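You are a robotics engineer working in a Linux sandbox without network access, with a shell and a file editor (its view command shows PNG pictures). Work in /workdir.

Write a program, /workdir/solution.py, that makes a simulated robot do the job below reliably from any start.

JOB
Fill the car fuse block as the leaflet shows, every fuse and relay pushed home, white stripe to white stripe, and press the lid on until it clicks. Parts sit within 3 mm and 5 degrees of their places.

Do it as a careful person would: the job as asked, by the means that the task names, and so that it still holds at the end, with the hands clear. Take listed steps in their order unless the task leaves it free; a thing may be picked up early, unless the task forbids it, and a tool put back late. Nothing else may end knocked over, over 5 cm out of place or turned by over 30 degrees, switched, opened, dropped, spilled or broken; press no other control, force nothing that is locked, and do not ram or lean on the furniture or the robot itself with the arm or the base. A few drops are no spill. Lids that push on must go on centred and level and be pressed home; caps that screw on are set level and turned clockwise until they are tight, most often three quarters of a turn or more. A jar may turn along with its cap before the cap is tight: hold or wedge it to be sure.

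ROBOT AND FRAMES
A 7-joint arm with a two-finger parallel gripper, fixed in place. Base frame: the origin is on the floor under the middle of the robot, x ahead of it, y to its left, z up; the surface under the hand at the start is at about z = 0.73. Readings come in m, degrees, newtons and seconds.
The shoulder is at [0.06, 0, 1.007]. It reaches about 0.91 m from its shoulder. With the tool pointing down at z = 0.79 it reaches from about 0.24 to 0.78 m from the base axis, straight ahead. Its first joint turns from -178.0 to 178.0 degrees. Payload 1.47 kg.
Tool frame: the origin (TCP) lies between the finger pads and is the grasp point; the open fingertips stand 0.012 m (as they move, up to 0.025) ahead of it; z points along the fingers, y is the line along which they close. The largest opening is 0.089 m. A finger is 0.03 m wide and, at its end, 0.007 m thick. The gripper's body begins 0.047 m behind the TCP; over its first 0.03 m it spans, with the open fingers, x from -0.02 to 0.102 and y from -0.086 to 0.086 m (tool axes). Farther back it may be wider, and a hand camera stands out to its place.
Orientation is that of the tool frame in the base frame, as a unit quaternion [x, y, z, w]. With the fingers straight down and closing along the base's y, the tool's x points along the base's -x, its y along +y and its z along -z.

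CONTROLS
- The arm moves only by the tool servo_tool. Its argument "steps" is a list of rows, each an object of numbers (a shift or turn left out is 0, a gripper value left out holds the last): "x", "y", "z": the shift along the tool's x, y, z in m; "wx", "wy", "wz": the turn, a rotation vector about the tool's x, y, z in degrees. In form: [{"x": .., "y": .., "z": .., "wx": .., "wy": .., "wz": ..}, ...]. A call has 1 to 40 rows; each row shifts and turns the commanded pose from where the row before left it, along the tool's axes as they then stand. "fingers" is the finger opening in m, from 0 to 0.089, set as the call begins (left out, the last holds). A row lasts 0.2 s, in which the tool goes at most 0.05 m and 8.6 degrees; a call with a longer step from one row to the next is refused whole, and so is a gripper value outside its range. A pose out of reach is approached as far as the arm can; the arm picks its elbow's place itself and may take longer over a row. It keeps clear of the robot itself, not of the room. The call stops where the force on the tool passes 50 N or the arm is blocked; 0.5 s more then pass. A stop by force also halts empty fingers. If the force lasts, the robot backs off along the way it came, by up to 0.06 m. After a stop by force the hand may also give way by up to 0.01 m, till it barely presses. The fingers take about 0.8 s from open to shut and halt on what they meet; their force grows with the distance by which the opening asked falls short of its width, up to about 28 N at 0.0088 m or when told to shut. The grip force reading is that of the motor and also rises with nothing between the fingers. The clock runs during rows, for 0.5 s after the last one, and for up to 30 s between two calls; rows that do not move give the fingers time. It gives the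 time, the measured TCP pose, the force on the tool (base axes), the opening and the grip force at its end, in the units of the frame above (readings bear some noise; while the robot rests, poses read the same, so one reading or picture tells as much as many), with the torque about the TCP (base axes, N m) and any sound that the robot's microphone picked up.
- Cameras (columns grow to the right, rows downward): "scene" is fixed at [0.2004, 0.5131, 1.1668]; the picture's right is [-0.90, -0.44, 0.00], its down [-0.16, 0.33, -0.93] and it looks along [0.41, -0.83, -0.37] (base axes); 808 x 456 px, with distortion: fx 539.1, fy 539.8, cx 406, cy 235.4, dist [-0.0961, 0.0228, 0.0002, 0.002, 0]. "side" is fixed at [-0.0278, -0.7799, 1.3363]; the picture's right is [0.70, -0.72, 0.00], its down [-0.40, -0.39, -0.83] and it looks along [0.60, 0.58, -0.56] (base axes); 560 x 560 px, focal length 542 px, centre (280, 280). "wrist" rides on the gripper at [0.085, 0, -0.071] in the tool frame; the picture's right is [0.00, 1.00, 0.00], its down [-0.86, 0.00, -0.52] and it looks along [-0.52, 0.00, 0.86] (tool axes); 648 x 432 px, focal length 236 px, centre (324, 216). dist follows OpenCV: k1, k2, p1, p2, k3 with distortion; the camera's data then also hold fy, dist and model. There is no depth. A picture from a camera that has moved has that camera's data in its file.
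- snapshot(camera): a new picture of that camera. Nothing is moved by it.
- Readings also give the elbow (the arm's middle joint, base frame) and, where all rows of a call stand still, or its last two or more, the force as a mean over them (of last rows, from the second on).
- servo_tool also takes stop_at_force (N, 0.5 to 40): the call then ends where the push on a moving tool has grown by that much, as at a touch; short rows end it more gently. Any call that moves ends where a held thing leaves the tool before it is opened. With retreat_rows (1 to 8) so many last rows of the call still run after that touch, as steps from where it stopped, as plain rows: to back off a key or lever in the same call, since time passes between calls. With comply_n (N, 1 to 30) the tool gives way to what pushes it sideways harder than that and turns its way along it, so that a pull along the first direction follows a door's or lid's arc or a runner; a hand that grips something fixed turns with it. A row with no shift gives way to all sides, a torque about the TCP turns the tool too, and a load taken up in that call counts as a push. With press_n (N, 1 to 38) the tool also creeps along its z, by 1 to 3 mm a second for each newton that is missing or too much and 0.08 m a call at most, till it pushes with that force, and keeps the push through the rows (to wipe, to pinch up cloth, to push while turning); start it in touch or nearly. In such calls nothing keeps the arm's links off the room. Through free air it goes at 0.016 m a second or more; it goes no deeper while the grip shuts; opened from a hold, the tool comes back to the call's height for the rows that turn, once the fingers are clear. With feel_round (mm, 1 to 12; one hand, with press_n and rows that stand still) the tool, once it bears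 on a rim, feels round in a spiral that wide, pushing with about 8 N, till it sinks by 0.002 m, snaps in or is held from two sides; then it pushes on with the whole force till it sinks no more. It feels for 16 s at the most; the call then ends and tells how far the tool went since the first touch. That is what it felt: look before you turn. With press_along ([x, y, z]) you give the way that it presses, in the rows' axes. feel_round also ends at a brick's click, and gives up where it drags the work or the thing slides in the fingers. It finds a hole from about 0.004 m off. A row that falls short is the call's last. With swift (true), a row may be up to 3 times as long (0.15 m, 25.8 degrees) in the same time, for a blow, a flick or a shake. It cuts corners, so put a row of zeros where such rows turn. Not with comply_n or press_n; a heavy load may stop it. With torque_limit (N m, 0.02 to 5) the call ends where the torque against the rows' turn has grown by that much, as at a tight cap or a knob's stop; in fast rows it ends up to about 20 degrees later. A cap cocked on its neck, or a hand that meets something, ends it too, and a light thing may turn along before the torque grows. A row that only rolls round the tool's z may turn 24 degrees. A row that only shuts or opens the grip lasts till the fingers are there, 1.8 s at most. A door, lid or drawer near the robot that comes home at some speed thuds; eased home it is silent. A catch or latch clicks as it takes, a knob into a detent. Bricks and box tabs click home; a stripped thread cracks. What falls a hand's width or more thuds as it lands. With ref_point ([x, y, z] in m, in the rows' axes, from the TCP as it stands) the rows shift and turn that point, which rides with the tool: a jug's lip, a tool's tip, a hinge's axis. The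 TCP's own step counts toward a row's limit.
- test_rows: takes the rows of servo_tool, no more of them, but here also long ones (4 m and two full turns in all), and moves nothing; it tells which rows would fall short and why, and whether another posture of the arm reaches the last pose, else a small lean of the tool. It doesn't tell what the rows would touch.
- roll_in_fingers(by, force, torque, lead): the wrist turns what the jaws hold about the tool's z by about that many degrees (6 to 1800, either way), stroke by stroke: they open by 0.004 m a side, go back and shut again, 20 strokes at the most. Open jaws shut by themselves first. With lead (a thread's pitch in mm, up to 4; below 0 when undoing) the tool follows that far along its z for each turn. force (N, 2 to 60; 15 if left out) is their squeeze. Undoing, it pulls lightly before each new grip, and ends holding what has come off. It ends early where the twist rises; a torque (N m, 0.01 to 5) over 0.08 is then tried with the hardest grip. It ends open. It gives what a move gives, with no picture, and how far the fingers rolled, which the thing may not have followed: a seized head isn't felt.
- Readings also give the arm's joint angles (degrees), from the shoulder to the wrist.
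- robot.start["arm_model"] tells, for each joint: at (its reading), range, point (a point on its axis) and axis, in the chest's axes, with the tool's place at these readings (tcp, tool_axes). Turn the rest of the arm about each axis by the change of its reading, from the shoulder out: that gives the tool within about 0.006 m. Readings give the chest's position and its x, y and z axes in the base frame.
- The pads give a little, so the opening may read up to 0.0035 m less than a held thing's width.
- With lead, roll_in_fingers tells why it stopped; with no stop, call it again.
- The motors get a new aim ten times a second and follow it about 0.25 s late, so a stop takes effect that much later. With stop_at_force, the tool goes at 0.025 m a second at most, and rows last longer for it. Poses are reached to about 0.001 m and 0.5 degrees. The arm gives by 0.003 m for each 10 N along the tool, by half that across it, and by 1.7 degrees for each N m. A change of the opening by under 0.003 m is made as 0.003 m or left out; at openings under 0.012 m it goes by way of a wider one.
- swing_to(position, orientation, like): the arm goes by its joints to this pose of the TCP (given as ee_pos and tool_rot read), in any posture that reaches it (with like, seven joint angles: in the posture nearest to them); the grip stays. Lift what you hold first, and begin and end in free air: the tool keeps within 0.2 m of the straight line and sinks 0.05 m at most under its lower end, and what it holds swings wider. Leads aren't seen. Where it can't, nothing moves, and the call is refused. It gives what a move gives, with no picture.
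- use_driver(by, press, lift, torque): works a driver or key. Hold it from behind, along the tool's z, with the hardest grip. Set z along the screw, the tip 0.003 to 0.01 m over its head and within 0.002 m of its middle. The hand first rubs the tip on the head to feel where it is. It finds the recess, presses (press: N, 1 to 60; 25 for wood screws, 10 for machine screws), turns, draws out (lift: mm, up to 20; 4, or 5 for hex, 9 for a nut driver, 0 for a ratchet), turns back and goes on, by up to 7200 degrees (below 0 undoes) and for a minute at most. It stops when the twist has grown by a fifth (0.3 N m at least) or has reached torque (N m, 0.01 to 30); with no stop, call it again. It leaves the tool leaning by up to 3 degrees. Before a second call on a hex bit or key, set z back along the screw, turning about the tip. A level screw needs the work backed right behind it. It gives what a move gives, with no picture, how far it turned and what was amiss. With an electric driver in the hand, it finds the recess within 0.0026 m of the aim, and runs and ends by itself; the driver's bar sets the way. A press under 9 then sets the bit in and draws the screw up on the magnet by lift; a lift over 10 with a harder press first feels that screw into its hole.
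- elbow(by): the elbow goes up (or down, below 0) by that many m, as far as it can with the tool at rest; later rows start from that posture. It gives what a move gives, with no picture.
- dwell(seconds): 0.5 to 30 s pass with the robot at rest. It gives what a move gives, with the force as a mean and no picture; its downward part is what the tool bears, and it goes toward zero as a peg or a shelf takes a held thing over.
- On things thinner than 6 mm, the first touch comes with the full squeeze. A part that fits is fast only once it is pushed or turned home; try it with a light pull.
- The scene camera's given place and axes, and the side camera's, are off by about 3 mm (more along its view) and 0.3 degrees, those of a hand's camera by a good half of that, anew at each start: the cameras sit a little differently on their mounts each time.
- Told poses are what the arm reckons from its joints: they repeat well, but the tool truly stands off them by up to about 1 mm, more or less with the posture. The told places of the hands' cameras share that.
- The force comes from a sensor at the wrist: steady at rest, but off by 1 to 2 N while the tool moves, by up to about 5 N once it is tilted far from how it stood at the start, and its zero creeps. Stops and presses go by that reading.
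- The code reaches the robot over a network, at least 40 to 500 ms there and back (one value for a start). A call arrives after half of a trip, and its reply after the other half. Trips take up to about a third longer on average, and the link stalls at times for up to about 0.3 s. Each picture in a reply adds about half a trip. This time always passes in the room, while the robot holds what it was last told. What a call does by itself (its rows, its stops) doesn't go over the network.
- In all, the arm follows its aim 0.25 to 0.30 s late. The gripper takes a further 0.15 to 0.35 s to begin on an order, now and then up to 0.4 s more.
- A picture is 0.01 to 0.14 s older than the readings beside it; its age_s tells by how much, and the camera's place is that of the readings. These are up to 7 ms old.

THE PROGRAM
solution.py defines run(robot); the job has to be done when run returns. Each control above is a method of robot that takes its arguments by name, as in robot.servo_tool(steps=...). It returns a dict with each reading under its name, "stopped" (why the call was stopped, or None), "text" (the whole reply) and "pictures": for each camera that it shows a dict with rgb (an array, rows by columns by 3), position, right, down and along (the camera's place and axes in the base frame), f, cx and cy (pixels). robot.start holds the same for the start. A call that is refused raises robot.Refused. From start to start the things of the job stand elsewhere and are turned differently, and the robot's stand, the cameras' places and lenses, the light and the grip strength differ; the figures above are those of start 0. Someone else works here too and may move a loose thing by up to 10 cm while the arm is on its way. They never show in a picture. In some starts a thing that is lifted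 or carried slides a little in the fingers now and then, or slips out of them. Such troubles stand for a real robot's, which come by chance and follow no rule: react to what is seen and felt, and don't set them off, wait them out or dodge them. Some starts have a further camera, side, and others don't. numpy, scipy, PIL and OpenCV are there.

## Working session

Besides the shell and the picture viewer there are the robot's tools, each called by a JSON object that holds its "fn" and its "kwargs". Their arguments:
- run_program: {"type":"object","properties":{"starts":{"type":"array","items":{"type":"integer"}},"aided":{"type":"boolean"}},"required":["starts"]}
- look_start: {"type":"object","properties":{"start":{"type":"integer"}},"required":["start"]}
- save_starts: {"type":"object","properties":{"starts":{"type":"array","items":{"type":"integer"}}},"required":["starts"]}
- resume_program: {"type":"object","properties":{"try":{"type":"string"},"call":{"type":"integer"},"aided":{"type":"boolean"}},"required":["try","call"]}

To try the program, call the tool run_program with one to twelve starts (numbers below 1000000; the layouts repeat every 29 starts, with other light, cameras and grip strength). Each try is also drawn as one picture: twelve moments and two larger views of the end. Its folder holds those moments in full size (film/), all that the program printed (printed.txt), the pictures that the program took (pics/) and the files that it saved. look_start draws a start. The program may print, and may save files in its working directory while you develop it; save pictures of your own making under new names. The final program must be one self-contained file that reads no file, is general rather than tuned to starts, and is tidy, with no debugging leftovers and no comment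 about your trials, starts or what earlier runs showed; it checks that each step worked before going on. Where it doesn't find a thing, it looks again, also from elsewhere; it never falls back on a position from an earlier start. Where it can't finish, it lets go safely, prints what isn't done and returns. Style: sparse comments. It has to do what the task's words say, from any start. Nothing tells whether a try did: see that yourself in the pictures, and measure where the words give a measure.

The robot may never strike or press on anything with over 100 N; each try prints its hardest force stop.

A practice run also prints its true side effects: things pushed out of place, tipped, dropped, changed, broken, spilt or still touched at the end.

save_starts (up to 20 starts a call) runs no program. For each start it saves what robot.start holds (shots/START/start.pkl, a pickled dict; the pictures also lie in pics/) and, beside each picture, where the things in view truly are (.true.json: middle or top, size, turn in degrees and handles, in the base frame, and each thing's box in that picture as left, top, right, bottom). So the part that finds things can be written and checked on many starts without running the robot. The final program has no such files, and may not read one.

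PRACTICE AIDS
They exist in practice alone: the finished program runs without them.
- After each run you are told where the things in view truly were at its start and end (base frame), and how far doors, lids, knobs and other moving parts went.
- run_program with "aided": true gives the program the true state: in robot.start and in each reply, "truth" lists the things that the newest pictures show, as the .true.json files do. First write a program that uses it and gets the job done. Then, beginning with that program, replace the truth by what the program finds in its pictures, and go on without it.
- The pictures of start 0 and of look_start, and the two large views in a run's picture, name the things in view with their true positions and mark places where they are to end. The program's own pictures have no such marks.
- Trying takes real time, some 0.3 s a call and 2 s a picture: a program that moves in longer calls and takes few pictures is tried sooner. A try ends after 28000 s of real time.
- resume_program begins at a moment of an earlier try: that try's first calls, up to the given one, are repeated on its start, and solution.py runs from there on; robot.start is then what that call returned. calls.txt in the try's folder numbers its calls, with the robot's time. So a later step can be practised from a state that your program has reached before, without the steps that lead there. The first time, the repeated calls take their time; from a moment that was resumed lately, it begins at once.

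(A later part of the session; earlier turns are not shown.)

```bash
cd /workdir; cat src/h_bench.py src/f_plan.py
```

```text
# ---------------------------------------------------------------- keeping track of the table

TABLE_HEIGHT = 0.73
LEAFLET = [(RELAY_ROW, (GREY, BLACK, BLACK, PURPLE)),
           (FUSE_ROWS[0], (GREEN, RED, YELLOW, ORANGE)),
           (FUSE_ROWS[1], (YELLOW, ORANGE, BLUE, GREEN))]
SHUFFLES = np.array([(0, 0, 0), (4, 0, 0), (-4, 0, 0), (0, 4, 0), (0, -4, 0)]) * MM
SURE = {FUSE_BLOCK: 0.25, BOARD: 0.25, LID: 0.16}


class Bench:
    """What is where on the table, as the wrist camera last showed it."""

    def __init__(self, arm):
        self.arm, self.kin = arm, arm.kin
        self.large, self.loose, self.seated, self.doubts = {}, [], {}, []
        self.z, self.eye, self.looks = TABLE_HEIGHT, None, 0

    def socket(self, row, column):
        return self.large[FUSE_BLOCK].pose @ pose(np.array([COLUMNS[column], LEAFLET[row][0], BLOCK_TOP]) * MM)

    def things(self, *but):
        for place, part in self.seated.items():
            part.pose = self.socket(*place)
        return [t for t in [*self.large.values(), *self.seated.values(), *self.loose] if t not in but]

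    def missing(self):
        wanted = Counter(colour for _, colours in LEAFLET for colour in colours)
        return list((wanted - Counter(t.colour for t in self.things())).elements())

    def picture(self):
        return self.arm.robot.snapshot(camera="wrist")["pictures"]["wrist"]

    def look(self):
        return self.eye.develop(self.picture(), self.arm.width)

    def tool_of(self, view):
        return view.camera @ inv(self.eye.mount)

    def face(self, point, side, offset, height, lean):
        """Brings the camera over a point, offset to one side of it as far as the arm reaches."""
        bearing, radius = self.kin.polar(point)
        outward, turn = rot(Z, bearing) @ X, rot(Z, bearing + side + 180) @ DOWN @ rot(Y, lean)
        camera = np.r_[point[:2], self.z + height] + offset * rot(Z, side) @ outward
        backs = np.arange(0, 0.3, 0.02) * (1 if radius > 0.45 else -1)
        tools = pose(camera - backs[:, None] * outward, rot(np.cross(outward, Z), backs * 150) @ turn)
        tools = tools @ pose(-MOUNT[:3, 3])
        good = self.kin.postures(tools)[1] < 0.4
        if self.arm.ground:
            good &= self.arm.ground.room(apply_all(tools, self.arm.outline())).min(1) > 0
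        for name, other in self.arm.robot.start["pictures"].items():
            if name != "wrist":
                good &= np.linalg.norm(tools[:, :2, 3] - other["position"][:2], axis=1) > 0.22
        with contextlib.suppress(Snag):
            if good.any():
                self.arm.swing(self.arm.above(tools[good][0]) if self.arm.ground else tools[good][0])
                return True
        return False

    def look_round(self, point, sides=None, offset=0.09, height=0.18):
        self.looks += 1
        if sides is None:
            sides = np.array([-115, 0, 115]) + (0, 30, -30)[self.looks % 3]
        sides = sorted(sides, reverse=bool(self.arm.joints[6] < 0))
        return [self.look() for side in sides if self.face(point, side, offset, height, 10)]

    def overview(self, bearing):
        return [self.picture()] if self.face(self.kin.place(bearing, 0.53, 0), 0, 0, 0.42, 31) else []

    def survey(self):
        """Finds the block, the board, the lid, the bare table and the parts."""
        scene = self.arm.robot.start["pictures"]["scene"]
        at, along = np.array(scene["position"]), np.array(scene["along"])
        bearing = self.kin.polar(at + along * (self.z - at[2]) / along[2])[0]
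        pictures = [p for turn in (-25, 0, 25) for p in self.overview(bearing + turn)]
        self.eye = Eye(pictures or [self.picture()])
        for turn in (0, -55, 55, -85, 85, -115, 115):
            pictures += self.overview(bearing + turn) if turn else []
            views = [self.eye.develop(p, WIDE) for p in pictures]
            for shape in SURE.keys() - self.large.keys():
                thing, score = find_large(views, shape, self.kin.place(bearing + turn, 0.6, 0), 0.6, self.z)
                if score > SURE[shape]:
                    self.large[shape] = thing
            if len(self.large) == len(SURE):
                break
        else:
            raise Snag("the block, the board and the lid were not all found")
        lid, block, board = (self.large[shape] for shape in (LID, FUSE_BLOCK, BOARD))
        views += self.locate(lid) + self.locate(block)
        self.arm.ground = Ground(self.kin, views, self.things(), self.z)
        ring = self.look_round(board.middle, range(-150, 151, 60), 0.13, 0.19)
        board.pose = fit(ring, BOARD.edges, board.pose[None], (5, 3, 2, 1.5, 1.5), LEVEL)[0][0]
        self.z = board.pose[2, 3]
        self.arm.ground = Ground(self.kin, views + ring, self.things(), self.z)
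        self.loose = find_parts(ring, self.missing(), self.things(), board.middle, 0.25, self.arm.ground)

    def locate(self, thing):
        """Finds the block, board or lid anew round where it was."""
        for height in (0.25, 0.36):
            views = self.look_round(thing.middle, (-50, 50), -0.03, height)
            if views:
                found, score = find_large(views, thing.shape, thing.middle, height - 0.1, self.z)
                if score > 0.8 * SURE[thing.shape]:
                    thing.pose = found.pose
                    return views
        raise Snag("the block, board or lid is not to be seen")

    def recount(self, point, radius=0.06):
        """Finds the parts round a point anew, and any that are missing nearby."""
        self.doubts = [p for p in self.doubts if np.linalg.norm((p - point)[:2]) > 0.8 * radius]
        if views := self.look_round(point):
            self.track(views)
            before = [part for part in self.loose if np.linalg.norm((part.middle - point)[:2]) < radius]
            self.loose = [part for part in self.loose if part not in before]
            for part in find_parts(views, self.missing(), self.things(), point, 0.17, self.arm.ground):
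                part.trusted = any(np.linalg.norm(part.middle - t.middle) < 0.002 for t in before)
                self.loose.append(part)

    def search(self, colours):
        """Looks over the table, nearest the work first, until no part of these colours is missing."""
        block, board = self.large[FUSE_BLOCK].middle, self.large[BOARD].middle
        bare, seen = self.arm.ground.bare, []
        for point in [block, board, *bare[np.argsort(np.linalg.norm(bare - (block + board) / 2, axis=1))]]:
            if not colours & set(self.missing()) or len(seen) > 20:
                break
            if all(np.linalg.norm(point - p) > 0.16 for p in seen):
                seen.append(point)
                self.recount(point)

    def track(self, views):
        """Follows the block, the board and the lid in new pictures; tells whether they are where they were."""
        unmoved = True
        for thing in list(self.large.values()):
            clear = [view.behind(self.things(thing)) for view in views
                     if np.linalg.norm(view.camera[:3, 3] - thing.middle) < 0.36]
            if not clear or seen_part(clear, thing.shape, thing.pose[None])[0] < 0.25:
                continue
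            before, riders = thing.pose, [part for part in self.loose if self.arm.ground.over(part) > 0.006
                                          and apart(part, [thing]) < 0.004]
            poses, score = fit(clear, thing.shape.edges, before @ pose(SHUFFLES), (4, 3, 2, 1.5, 1.5), FLAT)
            if score.max() > 0.85 * SURE[thing.shape]:
                thing.pose = poses[score.argmax()]
            else:
                self.locate(thing)
                unmoved = False
            for part in riders:
                part.pose = thing.pose @ inv(before) @ part.pose
            if gap(before, thing.pose)[0] > 0.01:
                self.doubts += [part.middle for part in self.loose if apart(part, [thing, thing.moved(before)]) < 0.01]
        return unmoved

    def sight(self, view, part):
        """A part's pose, trimmed to a new picture; None if it is not there."""
        cuts = close_ups([view], part.middle, part.colour, self.things(part))
        if not cuts or compare(cuts, part)[2] < 250:
            return part.pose
        trimmed = part.moved(fit(cuts, part.shape.edges, part.pose[None], (3, 2, 1.5, 1.5), FLAT, hold=1)[0][0])
        near = np.all(np.less(gap(part.pose, trimmed.pose), (0.003, 7)))
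        return trimmed.pose if near and edge_score(cuts, trimmed) + 0.3 * compare(cuts, trimmed)[1] > 0.55 else None

    def audit(self, view, point):
        """Notes the parts that a picture misses; tells whether all is as expected round a point."""
        unmoved = self.track([view])
        for part in self.loose:
            if not part.trusted and self.sight(view, part) is None:
                near = np.linalg.norm(part.middle - point) < 0.05
                if near or compare(close_ups([view], part.middle, part.colour, self.things(part)), part)[1] < 0.3:
                    self.doubts.append(part.middle)
                    unmoved &= not near
        return unmoved


# ---------------------------------------------------------------- planning

FINGER = [(15, 0, 7.5, 0, 42), (9, 0, 14, 8, 42), (13, 3, 24, 38, 62)]
HAND = np.array([box((-22, 33), 55, (-47, -110)), box(13, 86, (-40, -100)), box((-57, 0), 35, (-85, -123)),
                 box((30, 103), 24, (-66, -80)), box((30, 115), 24, (-80, -104)), box(42, 55, (-110, -165)),
                 box(48, 48, (-165, -330))])
GRIP = np.dtype([("hold", float, (4, 4)), ("width", float), ("opening", float), ("cost", float), ("turn", int)])
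SKEWS = [np.eye(3)] + [rot(axis, a) for axis in (X, Z, unit(X + Z), unit(X - Z)) for a in (-24, -12, 12, 24)]


def make_grips(body, axis, turns, step):
    """Grips across one axis of a box, for these attitudes of the tool in the box's frame."""
    ticks = [[body[:, k].mean()] if k == axis else np.arange(body[0, k] + MM / 2, body[1, k], MM) for k in range(3)]
    plane = np.array(list(itertools.product(*ticks)))
    grips = [np.zeros(0, GRIP)]
    for turn in turns:
        p, side = plane @ turn, np.abs(turn[axis]) * (body[1, axis] - body[0, axis]) / 2
        x, z = (a.reshape(-1, 1) for a in np.meshgrid(p[:, 0].mean() + np.arange(-20, 21, 4) * MM,
                                                      np.arange(p[:, 2].max() + side[2] + 3 * MM, p[:, 2].min(), -step * MM)))
        held = (np.abs(p[:, 0] - x) + side[0] < 0.014) & (p[:, 2] + side[2] < z - MM)
        enough = held.sum(1) >= 12
        x, z, held = x[enough, 0], z[enough, 0], held[enough]
        area = held.sum(1)
        centre = held @ p / area[:, None]
        each = np.zeros(len(area), GRIP)
        each["width"] = 2 * side[1]
        each["opening"] = 2 * (side[1] + np.abs(held * (p[:, 1] - centre[:, 1:2])).max(1)) + 0.006
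        each["hold"] = pose(np.c_[x, centre[:, 1], z - fingertip(2 * side[1])] @ turn.T, turn)
        each["cost"] = 12 / area + 8 * np.linalg.norm(centre - p.mean(0), axis=1) + 5 * np.abs(x - centre[:, 0])
        each["turn"] = hash(turn.round(3).tobytes())
        grips.append(each)
    return np.concatenate(grips)


def attitudes(axis, step):
    """The tool's turns round a closing line along this axis."""
    y, z = np.eye(3)[axis], Y if axis == 2 else -Z
    first = np.c_[np.cross(y, z), y, z]
    return np.array([first @ rot(Z, flip) @ rot(Y, a) for flip in (0, 180) for a in range(0, 360, step)])


GRIPS = {shape: np.concatenate([make_grips(shape.body, axis, attitudes(axis, 10), step) for axis, step in enumerate(steps)])
         for shape, steps in ((FUSE, (1.2, 3)), (RELAY, (3, 3)), (LID, (3, 3)))}


def rough_grips(part, skews=SKEWS, steep=0.72):
    """Grips that may sit askew or end to end: good enough to lay a part elsewhere."""
    body, blades = part.shape.solids
    whole = np.array([blades[0], np.r_[blades[1, :2], body[1, 2]]])
    grips = []
    for axis, skew in itertools.product(range(3), skews):
        turns = attitudes(axis, 15) @ skew
        tools = part.pose[:3, :3] @ turns
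        turns = turns[(tools[:, 2, 2] < -steep) & (np.abs(tools[:, 2, 1]) < abs(part.pose[2, axis]) + 0.15)]
        grips.append(make_grips(whole if axis == 2 else body, axis, turns, 1.2 if part.shape is FUSE else 3))
        grips[-1]["cost"] += 2 * np.linalg.norm(rotvec(skew))
    return np.concatenate(grips)


def touches(kin, thing, point):
    """Ways to set the shut fingertips on a point of a thing, given as grips."""
    across = rot(Z, kin.polar(point)[0]) @ Y
    leans = np.repeat([0, 10, 20, 35], 24)
    heading = turn_between(Z, X, thing.pose[:3, np.abs(thing.pose[2, :3]).argmin()])
    turns = rot(across, -leans) @ rot(Z, heading + np.arange(96) * 15) @ DOWN
    tips = np.c_[-np.tanh(turns[:, 2, :2] * 30) * [0.015, 0.006], np.full(96, fingertip(0))]
    grips = np.zeros(96, GRIP)
    grips["hold"] = inv(thing.pose) @ pose(point, turns) @ pose(-tips)
    grips["cost"], grips["turn"] = leans / 60, np.arange(96)
    return grips


def way_out(tools):
    """The steepest way up that keeps the pads in their planes."""
    return unit(Z - tools[..., 2:3, 1] * tools[..., :3, 1])


Move = namedtuple("Move", "cost part grip target kind")
NO_MOVE = Move(np.inf, None, None, None, None)


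def cheapest(moves):
    return min(moves, key=lambda move: move.cost, default=NO_MOVE)


class Planner:
    """Chooses how to take a part and where to put it, by the risk of each way."""

    def __init__(self, kin, ground):
        self.kin, self.ground, self.reach, self.shunned = kin, ground, {}, []

    def reach_cost(self, at, middle, grips):
        turns, first, which = np.unique(grips["turn"], return_index=True, return_inverse=True)
        tools = pose(apply(at, middle), at[:3, :3] @ grips["hold"][first, :3, :3]) @ pose([0, 0, -0.02])
        keys = [np.rint(t[:3] * [30, 30, 30, 300]).astype(int).tobytes() for t in tools]
        if new := [i for i, key in enumerate(keys) if key not in self.reach]:
            low, high = (self.kin.postures(shifted(tools[new], lift * Z))[1] for lift in (0, 0.09))
            self.reach.update(zip((keys[i] for i in new), np.maximum(low, high)))
        return np.array([self.reach[key] for key in keys])[which]

    def risk(self, part, grips, others, straddle=False):
        """The cost of having the hand at each grip of a part, among these other things."""
        cost = np.full(len(grips), np.inf)
        tools = part.pose @ grips["hold"]
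        fingers = np.array(finger_boxes(0, FINGER))
        boxes = np.concatenate([fingers, HAND])
        halves, n = np.diff(boxes, axis=1)[:, 0] / 2, len(fingers)
        centres = np.tile(boxes.mean(1), (len(grips), 1, 1))
        centres[:, :n, 1] += np.sign(centres[:, :n, 1]) * grips["opening"][:, None] / 2
        centres[:, :n, 2] += (fingertip(grips["width"]) - fingertip(0))[:, None]
        up = tools[:, None, 2]
        low = (centres * up[..., :3] - halves * np.abs(up[..., :3])).sum(-1) + up[..., 3] - self.ground.z
        least, scale = np.repeat([[0.4, 1.2], [5, 4]], [n, len(HAND)], 0).T * MM
        keep = np.flatnonzero((low > least + 0.4 * MM).all(1) & (tools[:, 2, 2] < -0.3))
        if len(keep):
            cost[keep] = self.reach_cost(part.pose, part.shape.middle, grips[keep])
            keep = keep[np.isfinite(cost[keep])]
        if not len(keep):
            return cost
        frames = tools[keep, None] @ pose(centres[keep])
        halves = np.tile(halves, (len(keep), 1))
        near = [t for t in others if np.linalg.norm(t.middle - part.middle) < (0.4 if t.colour == OTHER else 0.2)]
        free = low[keep] + MM
        for lift in (0, 0.015):
            lifted = shifted(frames, lift * way_out(frames)).reshape(-1, 4, 4)
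            free = np.minimum(free, clearance(lifted, halves, near, 0.02).reshape(free.shape))
            if straddle:
                free = np.minimum(free, clearance(lifted, halves, [part], 0.02).reshape(free.shape) + MM)
        wall = self.ground.room(apply_all(tools[keep], np.vstack([corners(b) for b in boxes]))).min(1)
        clear = (free > least).all(1) & (wall > 0)
        cost[keep] += np.where(clear, np.exp(((least - free) / scale).max(1).clip(None, 0)), np.inf)
        for failed in self.shunned:
            cost += (0.6 * np.exp(-(np.linalg.norm(tools[:, :3, 3] - failed[:3, 3], axis=1) / 0.025) ** 2)
                     * np.exp(-((tools - failed)[:, :3, :3] ** 2).sum((1, 2))))
        return cost

    def best(self, part, grips, costs, targets, others, bound=np.inf):
        """The cheapest move to one of the targets, each of them (cost, pose, kind)."""
        best = NO_MOVE._replace(cost=bound)
        for extra, target, kind in sorted(targets, key=lambda t: t[0]):
            lean = np.arccos(-(target[2, :3] @ grips["hold"][:, :3, 2].T).clip(-1, 1))
            total = costs + extra + (np.where(lean < 0.55, 2.5 * lean, np.inf) if kind == "seat" else 0.1 * lean)
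            keep = np.flatnonzero(total < best.cost)
            if len(keep):
                total = total[keep] + self.risk(part.moved(target), grips[keep], others)
                best = cheapest([best, Move(total.min(), part, grips[keep[total.argmin()]], target, kind)])
        return best if best.part else NO_MOVE

    def spots(self, part, others, room):
        """A few bare places on the table, well within reach and clear of other things."""
        points = self.ground.bare[::3]
        radius = self.kin.polar(points)[1]
        free = clearance(pose(points), np.tile([0, 0, 0.1], (len(points), 1)), others, room)
        cost = np.linalg.norm(points - part.middle, axis=1) + 30 * (room - free) + 60 * (radius - 0.56) ** 2
        cost[free < room - 0.04] = np.inf
        for _ in range(2):
            if np.isfinite(cost).any():
                spot = points[cost.argmin()]
                cost[np.linalg.norm(points - spot, axis=1) < 0.12] = np.inf
                yield spot, self.kin.polar(spot)[0]

    def seats(self, part, sockets):
        turns = (0,) if part.shape is RELAY else (0, 180)
        return [(0, socket @ pose(r=rot(Z, a)), "seat") for socket in sockets for a in turns]

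    def stands(self, part, board, seats, others):
        """Places where a part stands upright, so that it can be taken again from above."""
        if part.shape is RELAY:
            return [(1 + 0.1 * i, pose(spot + 0.012 * Z, rot(Z, bearing + a)), "stand")
                    for i, (spot, bearing) in enumerate(self.spots(part, others, 0.08)) for a in range(0, 360, 30)]
        grips = GRIPS[FUSE][GRIPS[FUSE]["hold"][:, 2, 2] < -0.9]
        grips = grips[grips["cost"] < 0.15]
        onward = (np.min([self.risk(part.moved(seat), grips, others) for _, seat, _ in seats], 0)
                  + 2.5 * np.arccos(-grips["hold"][:, 2, 2].clip(-1, 1)))
        places = ([(SLOT_COST, x, y, 0, "slot") for x in SLOTS for y in RAILS]
                  + [(HOLE_COST, HOLE, y, a, "hole") for y in RAILS for a in (45, -45)])
        targets = []
        for cost, x, y, a, kind in places:
            there = part.moved(board.pose @ pose(np.array([x, y, BOARD_TOP]) * MM, rot(Z, a)))
            if apart(there, [t for t in others if t is not board]) > 0.004:
                cost += (self.risk(there, grips, others) + onward).min()
                targets += [(cost, there.pose @ pose(r=rot(Z, flip)), kind) for flip in (0, 180)]
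        return targets

    def rests(self, part, others):
        """Places on the table where a part lies so that it is easy to take."""
        if part.shape is LID:
            return [(1 + 0.1 * i, pose(spot, rot(Z, bearing + a)), "rest")
                    for i, (spot, bearing) in enumerate(self.spots(part, others, 0.17)) for a in range(0, 360, 45)]
        lying = pose(r=rot(Y, -90)) @ pose(r=rot(Z, (90, -90) if part.shape is FUSE else (0, 90, 180, -90)))
        return [(2.5 + 0.1 * i + abs(a) / 300,
                 pose(spot + part.shape.body[1, 1] * Z, rot(Z, bearing + a)) @ side @ pose(-part.shape.middle), "rest")
                for i, (spot, bearing) in enumerate(self.spots(part, others, 0.09))
                for a in (0, 45, -45, 90, -90, 135, -135, 180) for side in lying]

    def drag(self, part, board, others):
        """The best way to slide a part under the fingertips to where it can be gripped."""
        up = np.abs(part.pose[2, :3]).argmax()
        top = part.middle + part.pose[:3, up] * np.sign(part.pose[2, up]) * np.ptp(part.shape.body[:, up]) / 2
        grips = np.concatenate([touches(self.kin, part, top + side * part.pose[:3, k])
                                for k in range(3) if k != up for side in (0.003, -0.003)])
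        costs = grips["cost"] + self.risk(part, grips, others)
        grips, costs = grips[np.isfinite(costs)], costs[np.isfinite(costs)]
        plain = rough_grips(part, SKEWS[:1], 0.85)
        plain = plain[plain["cost"] < 0.7]
        askew = wrap(4 * turn_between(Z, part.pose[:3, (up + 1) % 3], board.pose[:3, 0])) / 4
        tight = min(apart(part.moved(shifted(part.pose, 0.002 * Z)), others), 0) - 0.4 * MM
        targets = []
        for heading, turn, far in itertools.product(range(0, 360, 15), (0, askew), (0.015, 0.03, 0.05)):
            way = [part.moved(nudged(part.pose, s * np.r_[far * rot(Z, heading) @ board.pose[:3, 0], 0, 0, np.radians(turn)]))
                   for s in (1, 0.5, 0.25, 0.75, 0.1)]
            if (all(apart(t.moved(shifted(t.pose, 0.002 * Z)), others) > tight for t in way)
                    and plausible(way[0], others, self.ground) and self.ground.room(way[0].middle) > 0.03):
                then = np.min(plain["cost"] + self.risk(way[0], plain, others), initial=3)
                targets.append((3.3 + 6 * far + then, way[0].pose, "drag"))
        return self.best(part, grips, costs, targets, others)

    def plan(self, part, seats, board, others, due=True):
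        """The next move for a part on its way to one of these seats."""
        seats, grips = self.seats(part, seats), GRIPS[part.shape]
        costs = grips["cost"] + self.risk(part, grips, others)
        grips, costs = grips[np.isfinite(costs)], costs[np.isfinite(costs)]
        move = self.best(part, grips, costs, seats if due else [], others)
        if move.cost > 1.2 and len(grips) and part.shape is not LID:
            move = cheapest([move, self.best(part, grips, costs, self.stands(part, board, seats, others), others, move.cost)])
        if move.cost > (1 if part.shape is LID else 2.6):
            rests = self.rests(part, others)
            move = cheapest([move, self.best(part, grips, costs, rests, others, move.cost)])
            if move.cost > 3.2 and part.shape is not LID:
                grips = rough_grips(part)
                costs = grips["cost"] + self.risk(part, grips, others, straddle=True)
                move = cheapest([move, self.best(part, grips, costs, rests, others, move.cost)])
        if move.cost > 4.2 and part.shape is not LID:
            move = cheapest([move, self.drag(part, board, others)])
        loose = [t for t in others if t.colour != OTHER]
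        covered = min(apart(part.moved(shifted(part.pose, lift * Z)), loose) for lift in (0.005, 0.012)) < -0.002
        return move._replace(cost=move.cost + 1.5 * covered)

    def place(self, load, grip, seats, board, others):
        """The best place for a part as it now sits in the fingers."""
        grips, targets = np.array([grip]), self.seats(load, seats)
        grips["hold"] = inv(load.pose)
        part = load.moved(board.pose)
        if load.shape is not LID:
            targets += self.stands(part, board, targets, others)
        return self.best(part, grips, np.zeros(1), targets + self.rests(part, others), others)


SLOT_COST, HOLE_COST = 1.1, 1.0
```

```bash
cd /workdir; cat src/c_shapes.py src/c_solids.py src/d_view.py exp/dev.py mk.sh
```

```text
# ---------------------------------------------------------------- colours

(TABLE, RAIL, BASE, BLOCK, TINT, HANDLE, METAL, WHITE,
 GREY, BLACK, PURPLE, GREEN, RED, YELLOW, ORANGE, BLUE, OTHER, BODY) = range(18)
NAMES = dict(zip(range(GREY, OTHER), "grey black purple green red yellow orange blue".split()))
COLOURS = np.float32([
    (184, 154, 113), (205, 166, 109), (70, 75, 76), (64, 62, 63), (122, 110, 86), (127, 128, 124), (150, 142, 130),
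    (228, 222, 216), (155, 152, 153), (46, 44, 44), (110, 68, 137), (44, 146, 61), (197, 35, 28), (227, 185, 16),
    (228, 113, 18), (38, 90, 184)])
GLOSS = (12, 12, 22, 35, 10, 25, 130, 20, 30, 22, 30, 50, 50, 50, 50, 50)
CELLS = (80, 60, 27)


def colour_cell(rgb):
    r, g, b = np.moveaxis(np.log(rgb + 12), -1, 0)
    axes = (np.arcsinh((r - g - 0.08) / 0.15) / 0.08 + 38, np.arcsinh((b - g + 0.1) / 0.25) / 0.09 + 36,
            (r + g + b - 7.5) / 0.36)
    return np.ravel_multi_index([a.astype(int) for a in axes], CELLS, "clip").astype(np.int32)


def colour_odds(n=80000):
    """How likely each colour cell is for each material, under shade, warm bounce light, glare and grain."""
    rng = np.random.default_rng(0)
    odds = []
    for material, (colour, gloss) in enumerate(zip(COLOURS, GLOSS)):
        shaded = rng.random((n, 1)) < (0.1 if material in (TINT, HANDLE) else 0.4)
        light = np.where(shaded, rng.uniform(0.15 if material in (RAIL, BASE) else 0.35, 1, (n, 1)),
                         rng.normal(1, 0.12, (n, 1)))
        warm = 1 + rng.random((n, 1)) * (1.1 - light).clip(material == METAL, 1) * [0.25, 0, -0.35]
        glare = rng.exponential(gloss, (n, 1)) * (rng.random((n, 1)) < 0.5) * [1.03, 1, 0.98]
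        rgb = np.hypot(colour * light * warm, glare).clip(0, 252) * rng.normal(1, [0.012, 0.005, 0.025], (n, 3))
        cells = colour_cell((rgb + rng.normal(0, 1.2, (n, 3))).clip(0))
        odds.append(ndimage.gaussian_filter(np.bincount(cells, minlength=np.prod(CELLS)).reshape(CELLS) / n, 0.8))
    stray = ndimage.gaussian_filter(np.mean(odds, 0), 3) + 1e-6
    odds = [each + 0.1 * ndimage.gaussian_filter(each, (3, 3, 1.5)) + 0.02 * stray for each in odds]
    return np.float32(odds + [stray]).reshape(OTHER + 1, -1)


ODDS = colour_odds()
EVIDENCE = np.log(ODDS / (ODDS + ODDS[OTHER]))


# ---------------------------------------------------------------- shapes (sizes in mm)

OUTLINE, PLAIN, LIGHT, DARK = range(4)


def box(*spans):
    """Low and high corner in m; a single number is a half width."""
    return np.array([(-s, s) if np.isscalar(s) else sorted(s) for s in spans]).T * MM


def corners(b):
    return np.array(list(itertools.product(*b.T)))


def edge_points(a, b, step, out, faces, kind):
    """Rows of point, tangent, outward direction, the two faces' normals and the kind of edge."""
    n = max(1, round(np.linalg.norm(b - a) / (step * MM)))
    return [np.r_[a + (b - a) * (i + 0.5) / n, unit(b - a), out, faces[0], faces[1], kind] for i in range(n)]


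def box_edges(b, step, kind=PLAIN):
    rows = []
    for i, s, t in itertools.product(range(3), (0, 1), (0, 1)):
        j, k = (i + 1) % 3, (i + 2) % 3
        ends = b.copy()
        ends[:, j], ends[:, k] = b[s, j], b[t, k]
        faces = np.eye(3)[j] * (2 * s - 1), np.eye(3)[k] * (2 * t - 1)
        rows += edge_points(*ends, step, faces[0] + faces[1], faces, kind)
    return rows


def mark_edges(x, y, half_x, half_y, z, step, kind):
    """Edges of a rectangle on a face that looks along z."""
    rows = []
    for out, along, far, half in ((X, Y, half_x, half_y), (Y, X, half_y, half_x)):
        for side in (out, -out):
            mid = (np.array([x, y, z]) + side * far) * MM
            rows += edge_points(mid - along * half * MM, mid + along * half * MM, step, side, (Z, Z), kind)
    return rows


def blade_edges(b):
    thin = np.argmin(b[1] - b[0])
    return [row for row in box_edges(b, 5) if row[3 + thin] == 0 and row[2] < -MM]


class Shape:
    def __init__(self, pieces, edges, solids=None):
        self.pieces = pieces
        self.edges = np.array(edges)
        self.solids = np.array([b for b, _ in pieces] if solids is None else solids)
        self.body = self.solids[0]
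        self.middle = self.body.mean(0)
        self.corners = np.vstack([corners(b) for b in self.solids])


FUSE_BLADES = [box((x - 4, x + 4), 0.4, (-12.4, 0)) for x in (-8.2, 8.2)]
FUSE = Shape([(box(14.6, 3.7, (0, 18.1)), BODY), (box(14.6, 4.3, (18.1, 21.6)), BODY)]
             + [(b, METAL) for b in FUSE_BLADES],
             box_edges(box(14.5, 3.8, (0.1, 21.5)), 5.5, OUTLINE) + sum(map(blade_edges, FUSE_BLADES), []),
             [box(14.6, 4.45, (0, 21.6)), box(12.2, 0.5, (-12.7, 0))])

RELAY_PINS = [(0, 8.4, 3.15, 0.4), (8.4, 0, 0.4, 3.15), (-8.4, 0, 0.4, 3.15), (0, -8, 0.4, 3.15)]
RELAY_BLADES = [box((x - a, x + a), (y - b, y + b), (-11.5, 0)) for x, y, a, b in RELAY_PINS]
RELAY = Shape([(box(14, 14, (0, 25)), BODY), (box(11, (8.5, 12.5), (24, 25.05)), WHITE)]
              + [(b, METAL) for b in RELAY_BLADES],
              box_edges(box(13.8, 13.8, (0.2, 24.8)), 6.5, OUTLINE) + sum(map(blade_edges, RELAY_BLADES), [])
              + mark_edges(0, 10.5, 11, 2, 25, 5, LIGHT),
              [box(14, 14, (0, 25)), box(11, 11, (-12, 0))])

COLUMNS = (-63, -21, 21, 63)
RELAY_ROW, FUSE_ROWS, BLOCK_TOP, LEDGE = 36.9, (-4.1, -37.2), 40, 33
FUSE_BLOCK = Shape(
    [(box(85, 59, (0, BLOCK_TOP)), BLOCK), (box(89, 63, (0, LEDGE)), BLOCK), (box(100, 68, (0, 4)), OTHER),
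     (box((-99, -85), (-8, 43), (0, 27)), OTHER)]
    + [(box((x - 10, x + 10), (52.5, 56.5), (39, 40.05)), WHITE) for x in COLUMNS],
    mark_edges(0, 0, 85, 59, BLOCK_TOP, 8, PLAIN)
    + sum((mark_edges(x, 54.5, 10.2, 2.1, BLOCK_TOP, 3, LIGHT) for x in COLUMNS), [])
    + sum((mark_edges(x + dx, y, 5.6, 2.1, BLOCK_TOP, 5, LIGHT)
           for x in COLUMNS for y in FUSE_ROWS for dx in (-8.2, 8.2)), [])
    + sum((mark_edges(x + dx, RELAY_ROW + dy, a + 1.6, b + 1.6, BLOCK_TOP, 5, LIGHT)
           for x in COLUMNS for dx, dy, a, b in RELAY_PINS), []),
    [box(89, 63, (0, BLOCK_TOP)), box(100, 68, (0, 6)), box((-100, -85), (-8, 43), (0, 27))])

LID_TOP, HANDLE_TOP = 38, 56
LID = Shape([(box(25, 6, (LID_TOP, HANDLE_TOP)), HANDLE), (box(89.5, 63.5, (0, LID_TOP)), TINT)],
            box_edges(box(89.5, 63.5, (0, LID_TOP)), 8, DARK) + mark_edges(0, 0, 25, 6, HANDLE_TOP, 2.5, PLAIN))

RAILS, SLOTS, HOLE, BOARD_TOP = (-84, -28, 28, 84), (-4, 56), -62, 24
BOARD_PIECES = ([(box(85, 107, (0, 9)), BASE)]
                + [(box((-24, 76), (y - 8.5, y + 8.5), (9, BOARD_TOP)), RAIL) for y in RAILS]
                + [(box(x, 102, (9, BOARD_TOP)), RAIL) for x in ((-80, -73.5), (-50.5, -44))]
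                + [(box((-80, -44), y, (9, BOARD_TOP)), RAIL)
                   for y in ((-102, -95.5), (-72.5, -39.5), (-16.5, 16.5), (39.5, 72.5), (95.5, 102))])
BOARD = Shape(
    BOARD_PIECES,
    box_edges(box(85, 107, (0, 9)), 12, DARK) + mark_edges(HOLE, 0, 18, 102, BOARD_TOP, 10, LIGHT)
    + sum((mark_edges(26, y, 50, 8.5, BOARD_TOP, 9, LIGHT) + mark_edges(HOLE, y, 11.6, 11.6, BOARD_TOP, 8, DARK)
           for y in RAILS), [])
    + sum((mark_edges(x, y, 12.6, 1.1, BOARD_TOP, 9, DARK) for x in SLOTS for y in RAILS), []),
    [box(85, 107, (0, 8))] + [b for b, _ in BOARD_PIECES[1:]])


class Thing:
    def __init__(self, shape, at, colour=OTHER):
        self.shape, self.pose, self.colour, self.trusted = shape, at, colour, False

    @property
    def middle(self):
        return apply(self.pose, self.shape.middle)

    def moved(self, to):
        return Thing(self.shape, to, self.colour)


def solids(things):
    """Frames and half sizes of the boxes that these things are made of."""
    frames = [t.pose @ pose(t.shape.solids.mean(1)) for t in things] + [np.zeros((0, 4, 4))]
    halves = [np.diff(t.shape.solids, axis=1)[:, 0] / 2 for t in things] + [np.zeros((0, 3))]
    return np.concatenate(frames), np.concatenate(halves)


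def clearance(frames, halves, things, far=0.012):
    """The gap, up to far and below zero in overlap, from each box to the things; by separating axes."""
    others, other_halves = solids(things)
    spans = [(np.abs(f[:, :3, :3]) @ h[..., None])[..., 0] for f, h in ((frames, halves), (others, other_halves))]
    close = True
    for k in range(3):
        close = close & (np.abs(frames[:, None, k, 3] - others[:, k, 3]) < spans[0][:, None, k] + spans[1][:, k] + far)
    i, j = np.nonzero(close)
    between = inv(frames[i]) @ others[j]
    r, t, a, b = between[:, :3, :3], between[:, :3, 3], halves[i], other_halves[j]
    size, p, q = np.abs(r), [1, 2, 0], [2, 0, 1]
    crossed = (np.abs(t[:, q, None] * r[:, p] - t[:, p, None] * r[:, q]) - a[:, p, None] * size[:, q]
               - a[:, q, None] * size[:, p] - b[:, None, p] * size[..., q] - b[:, None, q] * size[..., p] - 1e-6)
    gaps = np.c_[np.abs(t) - a - (size * b[:, None]).sum(2),
                 np.abs((r * t[..., None]).sum(1)) - b - (size * a[..., None]).sum(1),
                 (crossed / np.sqrt((1 - r ** 2).clip(1e-9))).reshape(-1, 9)]
    least = np.full(len(frames), far)
    np.minimum.at(least, i, gaps.max(1))
    return least


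def apart(thing, others, far=0.012):
    return clearance(*solids([thing]), others, far).min()


# ---------------------------------------------------------------- pictures

CAMERA_AXES = rot(Y, -31.16) @ rot(Z, 90)
MOUNT = pose([0.085, 0, -0.071], CAMERA_AXES)
TOLD_MOUNT = pose([0.08654, -0.00098, -0.07104], CAMERA_AXES)
WIDE = 0.0889


def fingertip(width):
    """How far the fingertips stand ahead of the TCP at an opening."""
    return np.sqrt(0.055 ** 2 - (width / 2 - 0.009) ** 2) - 0.03


def finger_boxes(width, steps):
    """Boxes of both fingers from steps of half width, span outward, and span back from the tip."""
    half, tip = width / 2 / MM, fingertip(width) / MM
    return [box(x, (s * (half + c), s * (half + d)), (tip - a, tip - b)) for x, c, d, a, b in steps for s in (1, -1)]


def hand_outline(width):
    boxes = finger_boxes(width, [(15.5, -0.4, 8.6, 0.5, 41), (9, 0, 15, 9, 44), (13, 5, 23, 38, 80), (9, 9, 34, 48, 80),
                                 (9, 9, 50, 58, 90)])
    return Shape([(b, OTHER) for b in boxes + [box((-20, 30), 55, (-47, -70))]], [])


def told_camera(picture):
    axes = np.array([picture["right"], picture["down"], picture["along"]]).T
    return pose(picture["position"], Rotation.from_matrix(axes).as_matrix())


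class Eye:
    """The wrist camera, balanced on the table's colour and placed by how it sees the open fingers."""

    def __init__(self, pictures):
        some = np.vstack([p["rgb"][:380:3, ::3].reshape(-1, 3) for p in pictures]) + 0.5
        r, g, b = some.T
        wood = (r > 90) & (r / b > 1.35) & (r / b < 2.1) & (r / g > 1.08) & (r / g < 1.35)
        self.gain = np.float32(COLOURS[TABLE] / np.median(some[wood], 0) if wood.any() else 1)
        pads = finger_boxes(WIDE, [(14.65, 0.2, 8, 1.2, 33)])
        edges = np.array([row for b in pads for row in box_edges(b, 2, DARK) if row[2] > b[0, 2] + 1e-4])
        shifts = pose(np.array(list(itertools.product((0, -2, 2), repeat=3))) * MM)
        shifts, score = fit([self.view(p, MOUNT) for p in pictures], edges, shifts, (4, 3, 2, 1.5, 1.5), SHIFT)
        self.mount = inv(shifts[np.argmax(score - 20 * np.linalg.norm(shifts[:, :3, 3], axis=1))]) @ MOUNT

    def view(self, picture, camera):
        rgb = cv2.GaussianBlur(picture["rgb"] * self.gain, (0, 0), 0.6)
        return View(rgb, colour_cell(rgb), camera, picture["f"], np.array([picture["cx"], picture["cy"]]) - 0.5,
                    np.full(rgb.shape[:2], 9, np.float32), np.full(rgb.shape[:2], TABLE, np.uint8))

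    def develop(self, picture, width):
        tool = told_camera(picture) @ inv(TOLD_MOUNT)
        return self.view(picture, tool @ self.mount).behind([Thing(hand_outline(width), tool)])


class View:
    """A picture with its camera, and the depth and material of the known things in it."""

    def __init__(self, rgb, cell, camera, f, centre, depth, label):
        self.rgb, self.cell, self.camera, self.f, self.centre = rgb, cell, camera, f, centre
        self.depth, self.label, self.share = depth, label, None

    def project(self, points):
        p = (points - self.camera[:3, 3]) @ self.camera[:3, :3]
        return self.centre + self.f * p[..., :2] / np.maximum(p[..., 2:], 0.005), p[..., 2]

    def sees(self, points, slack=0.002):
        uv, z = self.project(points)
        h, w = self.depth.shape
        u, v = np.rint(uv[..., 0]).astype(int), np.rint(uv[..., 1]).astype(int)
        inside = (u > 1) & (u < w - 2) & (v > 1) & (v < h - 2) & (z > 0.02)
        return inside & (z < self.depth[v.clip(0, h - 1), u.clip(0, w - 1)] + slack)

    def window(self, points):
        uv, z = self.project(points)
        size = self.depth.shape[::-1]
        low, high = np.clip(uv.min(0), 0, size).astype(int), np.clip(uv.max(0) + 2, 0, size).astype(int)
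        return (low, high) if z.max() > 0.01 and (high - low).min() > 0 else None

    def around(self, point, radius):
        """The piece of the picture that shows a ball, or None."""
        window = self.window(point + corners(np.array([[-1.0] * 3, [1.0] * 3])) * radius)
        if window is None or (window[1] - window[0]).min() < 12:
            return None
        low, high = window
        cut = np.s_[low[1]:high[1], low[0]:high[0]]
        return View(self.rgb[cut].copy(), self.cell[cut], self.camera, self.f, self.centre - low,
                    self.depth[cut], self.label[cut])

    def behind(self, things):
        """The same picture with these things drawn into its depth and material."""
        depth, label = self.depth.copy(), self.label.copy()
        for thing in things:
            t = thing.pose
            if self.window(apply(t, thing.shape.corners)) is None:
                continue
            local = (inv(t) @ self.camera).astype(np.float32)
            for b, material in thing.shape.pieces:
                window = self.window(apply(t, corners(b)))
                if window is None:
                    continue
                low, high = window
                u, v = (((np.arange(low[i], high[i]) - self.centre[i]) / self.f).astype(np.float32) for i in (0, 1))
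                near, far = np.float32(0), np.float32(9)
                for row, ends in zip(local, b.T.astype(np.float32)):
                    slope = 1 / (row[0] * u + (row[1] * v + row[2])[:, None] + np.float32(1e-12))
                    a, c = (ends[0] - row[3]) * slope, (ends[1] - row[3]) * slope
                    near, far = np.maximum(near, np.minimum(a, c)), np.minimum(far, np.maximum(a, c))
                cut = np.s_[low[1]:high[1], low[0]:high[0]]
                hit = (near < far) & (near < depth[cut])
                depth[cut][hit], label[cut][hit] = near[hit], thing.colour if material == BODY else material
        return View(self.rgb, self.cell, self.camera, self.f, self.centre, depth, label)

    def seeking(self, colour):
        """Notes for each pixel how far this colour explains it better than what is known to be there."""
        rivals = [m for m in (TABLE, RAIL, OTHER, *NAMES) if m != colour and {m, colour} != {BLACK, BLOCK}]
        odds = ODDS[colour][self.cell]
        self.share = odds / (odds + ODDS[self.label, self.cell] + 0.3 * ODDS[rivals].sum(0)[self.cell])
        return self


def sample(image, uv):
    flat = uv.reshape(-1, uv.shape[-2], 2).astype(np.float32)
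    rows = [cv2.remap(image, flat[i:i + 30000], None, cv2.INTER_LINEAR, borderMode=cv2.BORDER_REPLICATE)
            for i in range(0, len(flat), 30000)]
    return np.concatenate(rows).reshape(uv.shape[:-1] + image.shape[2:])


def match_edges(view, edges, poses, reach):
    """Seeks each visible model edge along its normal, up to reach pixels away.

    Gives for each: the pose's index, the point, its pixels per metre of shift, the offset found, and its strength.
    """
    turn = np.swapaxes(poses[:, :3, :3], 1, 2)
    points = apply_all(poses, edges[:, :3])
    rays = edges[:, :3] - apply_all(inv(poses), view.camera[None, :3, 3])
    front = [(rays * edges[:, i:i + 3]).sum(-1) < 0 for i in (9, 12)]
    flat = (edges[:, 9:12] == edges[:, 12:15]).all(1)
    crease = front[0] & front[1] & ~flat
    h, e = np.nonzero((front[0] | front[1]) & ~(crease & (edges[:, 15] != OUTLINE)) & view.sees(points))
    if not len(h):
        return h, np.zeros((0, 3)), np.zeros((0, 3)), np.zeros(0), np.zeros(0)
    points, kind = points[h, e], np.where(crease[h, e], PLAIN, edges[e, 15])[:, None]
    plane = np.cross(rays[h, e], edges[e, 3:6])
    plane *= np.where((plane * edges[e, 6:9]).sum(1) < 0, -1, 1)[:, None]
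    plane = np.einsum("ni,nij->nj", plane, turn[h])
    normal = plane @ view.camera[:3, :2]
    length = np.linalg.norm(normal, axis=1, keepdims=True) + 1e-12
    uv, z = view.project(points)
    steps = np.arange(-np.ceil(reach) - 2, np.ceil(reach) + 3)
    line = uv[:, None] + steps[:, None] * (normal / length)[:, None]
    colour = np.sqrt(sample(view.rgb, line) + 8)
    change = colour[:, 2:] - colour[:, :-2]
    size = np.sqrt((change ** 2).sum(-1))
    rise = change.sum(-1) * 0.58
    size = np.where(kind == LIGHT, -rise, np.where(kind == DARK, rise, size))
    before, here, after = size[:, :-2], size[:, 1:-1], size[:, 2:]
    strength = np.where((here >= before) & (here >= after) & (here > 0), here ** 2 / (here ** 2 + 1), 0)
    if view.share is not None:
        share = sample(view.share, line)
        inner, outer = share[:, :-4], share[:, 4:]
        strength *= np.where(kind == OUTLINE, 0.15 + 0.85 * inner * (1 - 0.8 * outer),
                             np.where(crease[h, e, None], 0.1 + 0.5 * inner * outer, 0.6))
    best = (strength * np.exp(-0.7 * (steps[2:-2] / reach) ** 2)).argmax(1)
    pick = np.arange(len(best)), best
    bend = np.minimum(before[pick] - 2 * here[pick] + after[pick], -1e-6)
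    offset = steps[2:-2][best] + np.clip((before[pick] - after[pick]) / (2 * bend), -0.5, 0.5)
    return h, points, plane / length * (view.f / z)[:, None], offset, strength[pick]


FREE = np.eye(6)
SHIFT = FREE[:3]
LEVEL = FREE[[0, 1, 2, 5]]
FLAT = FREE[[0, 1, 5]]


def fit(views, edges, poses, reaches, freedom=FREE, hold=0.0):
    """Draws a stack of poses onto the pictures' edges; gives them with the share of edges that agree."""
    poses, n = poses.copy(), len(freedom)
    pivot = edges[:, :3].mean(0)
    size = np.linalg.norm(edges[:, :3] - pivot, axis=1).mean()
    gone = np.zeros((len(poses), n))
    for reach in reaches:
        middle = apply_all(poses, pivot[None])[:, 0]
        found = zip(*(match_edges(view, edges, poses, reach) for view in views))
        h, points, slope, offset, strength = map(np.concatenate, found)
        rows = np.c_[slope, np.cross(points - middle[h], slope) / size] @ freedom.T * MM
        owner = sparse.csr_matrix((np.ones(len(h)), (h, np.arange(len(h)))), (len(poses), len(h)))
        left = offset
        for scale in (reach, reach / 2, reach / 4):
            weighted = rows * (strength / (1 + (left / scale) ** 2))[:, None]
            normal = (owner @ (weighted[:, :, None] * rows[:, None]).reshape(-1, n * n)).reshape(-1, n, n)
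            pull = owner @ (weighted * offset[:, None]) - hold * gone
            step = np.linalg.solve(normal + (0.3 + hold) * np.eye(n), pull[..., None])[..., 0]
            left = offset - (rows * step[h]).sum(1)
        gone += step
        step = step @ freedom * MM
        poses[:, :3, :3] = Rotation.from_rotvec(step[:, 3:] / size).as_matrix() @ poses[:, :3, :3]
        poses[:, :3, 3] = middle + step[:, :3] - poses[:, :3, :3] @ pivot
    return poses, owner @ (strength * np.exp(-left ** 2 / 2)) / (owner @ np.ones(len(h)) + 5)


# DEV ONLY
import pickle,sys,time,os
np.set_printoptions(precision=1,suppress=True,linewidth=200)
LOG=open('log.txt','w'); PICS=[]; TRUTH=[]
def log(*a): print(*a,file=LOG,flush=True)
def tilt(t): return np.degrees(np.arccos(np.clip(t[2,2],-1,1)))
def yaw(t): return np.degrees(np.arctan2(t[1,0],t[0,0]))
def bboxc(th):
    c=th.shape.corners; return apply(th.pose,(c.min(0)+c.max(0))/2)
def name(t): return {FUSE_BLOCK:'block',BOARD:'board',LID:'lid'}.get(t.shape) or NAMES[t.colour]
Thing.__repr__=lambda t:f"<{name(t)} {bboxc(t)*1000} t{tilt(t.pose):.0f} y{yaw(t.pose):.0f}>"
class Spy:
    def __init__(s,r): s.r=r; s.start=r.start; s.Refused=r.Refused; s.w=.0888
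    def __getattr__(s,n):
        def call(**k):
            f=sys._getframe(1); st=[]
            while f and len(st)<4:
                if f.f_code.co_name not in('move','swing_joints','picture','<listcomp>','shift','traced'): st.append(f.f_code.co_name)
                f=f.f_back
            st='<'.join(st[:2])
            try: r=getattr(s.r,n)(**k)
            except s.r.Refused as e: log('   REFUSED',n,st,e); raise
            if n=='snapshot':
                p=dict(r['pictures'][k['camera']]); p['rgb']=None; p['w']=s.w; p['truth']=r.get('truth'); PICS.append(p); log('   pic',len(PICS),st); TRUTH[:]=r.get('truth') or []
            else:
                s.w=r['grip_width']; o={a:(round(b,4) if isinstance(b,float) else b) for a,b in k.items() if a not in('steps','position','orientation','like')}
                log('  ',r['time_s'],st,o or '',np.array(r['ee_pos'])*1000,'F',np.array(r.get('mean force',r['wrist_force'])),'w %.1f'%(s.w*1000),(r['stopped'] or '')[:60],*[l for l in r['text'].split('\n') if l.startswith('heard')])
            return r
        return call
def truth(word,near=None):
    return [(t['name'],t['centre'],t['yaw'],t['tilt'],t['foot_top_z']) for t in TRUTH if word in t['name'] and (near is None or np.linalg.norm(np.array(t['centre'])[:2]-near[:2])<.06)]
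def lean(T): return int(round(np.degrees(np.arccos(np.clip(-T[2,2],-1,1)))*(1 if T[2,0]>-.01 else -1)))
def d6(T): return f"{T[:3,3]*1000}{np.degrees(rotvec(T[:3,:3]))}"
def mv(m): return f"{m.kind} {m.cost:.2f} {m.part} lean {lean(m.part.pose@m.grip['hold'])},{lean(m.target@m.grip['hold'])} w{m.grip['width']*1000:.0f} g{m.grip['cost']:.2f} -> {m.target[:3,3]*1000}" if m.part else 'NO MOVE'
def hook(cls,n,pre=None,post=None):
    f=getattr(cls,n)
    def traced(*a,**k):
        x=pre(*a) if pre else None
        r=f(*a,**k)
        if post: post(r,x,*a)
        return r
    setattr(cls,n,traced)
def _snag(s,m): Exception.__init__(s,m); log('SNAG',m)
Snag.__init__=_snag
hook(Job,'perform',lambda s,m,*a:log('MOVE',mv(m)))
hook(Planner,'place',None,lambda r,x,*a:log('REPLACE',mv(r)))
hook(Job,'lower',None,lambda r,x,*a:log('   short %.1f'%(r*1000)))
hook(Job,'gauge',lambda s:s.arm.load and s.arm.load.pose,lambda r,x,s:log(' gauge %.2f %.2f'%s.dbg[:2],d6(s.dbg[2]),d6(s.dbg[3]),'JUMP' if gap(x@s.dbg[2],s.arm.load.pose)[0]>1e-5 else '',s.arm.load.moved(s.bench.tool_of(r)@s.arm.load.pose),truth(name(s.arm.load),s.arm.aim[:3,3])))
hook(Bench,'recount',lambda s,*a:list(s.loose),lambda r,x,s,*a:log('RECOUNT',a[0]*1000,'old',[t for t in x if t not in s.loose],'new',[t for t in s.loose if t not in x],'missing',[NAMES[c] for c in s.missing()]))
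hook(Bench,'locate',lambda s,t:t.pose,lambda r,x,s,t:log('LOCATE',t,d6(inv(x)@t.pose)))
hook(Bench,'survey',None,lambda r,x,s:log('SURVEY',s.z,s.things(),s.missing()))
hook(Bench,'sight',None,lambda r,x,s,v,p:r is None and log(' unsighted',p,'pic',len(PICS)))
hook(Bench,'track',lambda s,v:{t:t.pose for t in s.large.values()},lambda r,x,s,v:[log(' tracked',t,d6(inv(p)@t.pose)) for t,p in x.items() if gap(p,t.pose)[0]>.0018])
_run=run
def run(robot):
    try: _run(Spy(robot))
    finally: pickle.dump(PICS,open('pics.pkl','wb'))
#!/bin/bash
cd /workdir; cat src/*.py "$@" > solution.py; python3 -c "import ast;ast.parse(open('solution.py').read())"; wc -l solution.py
```

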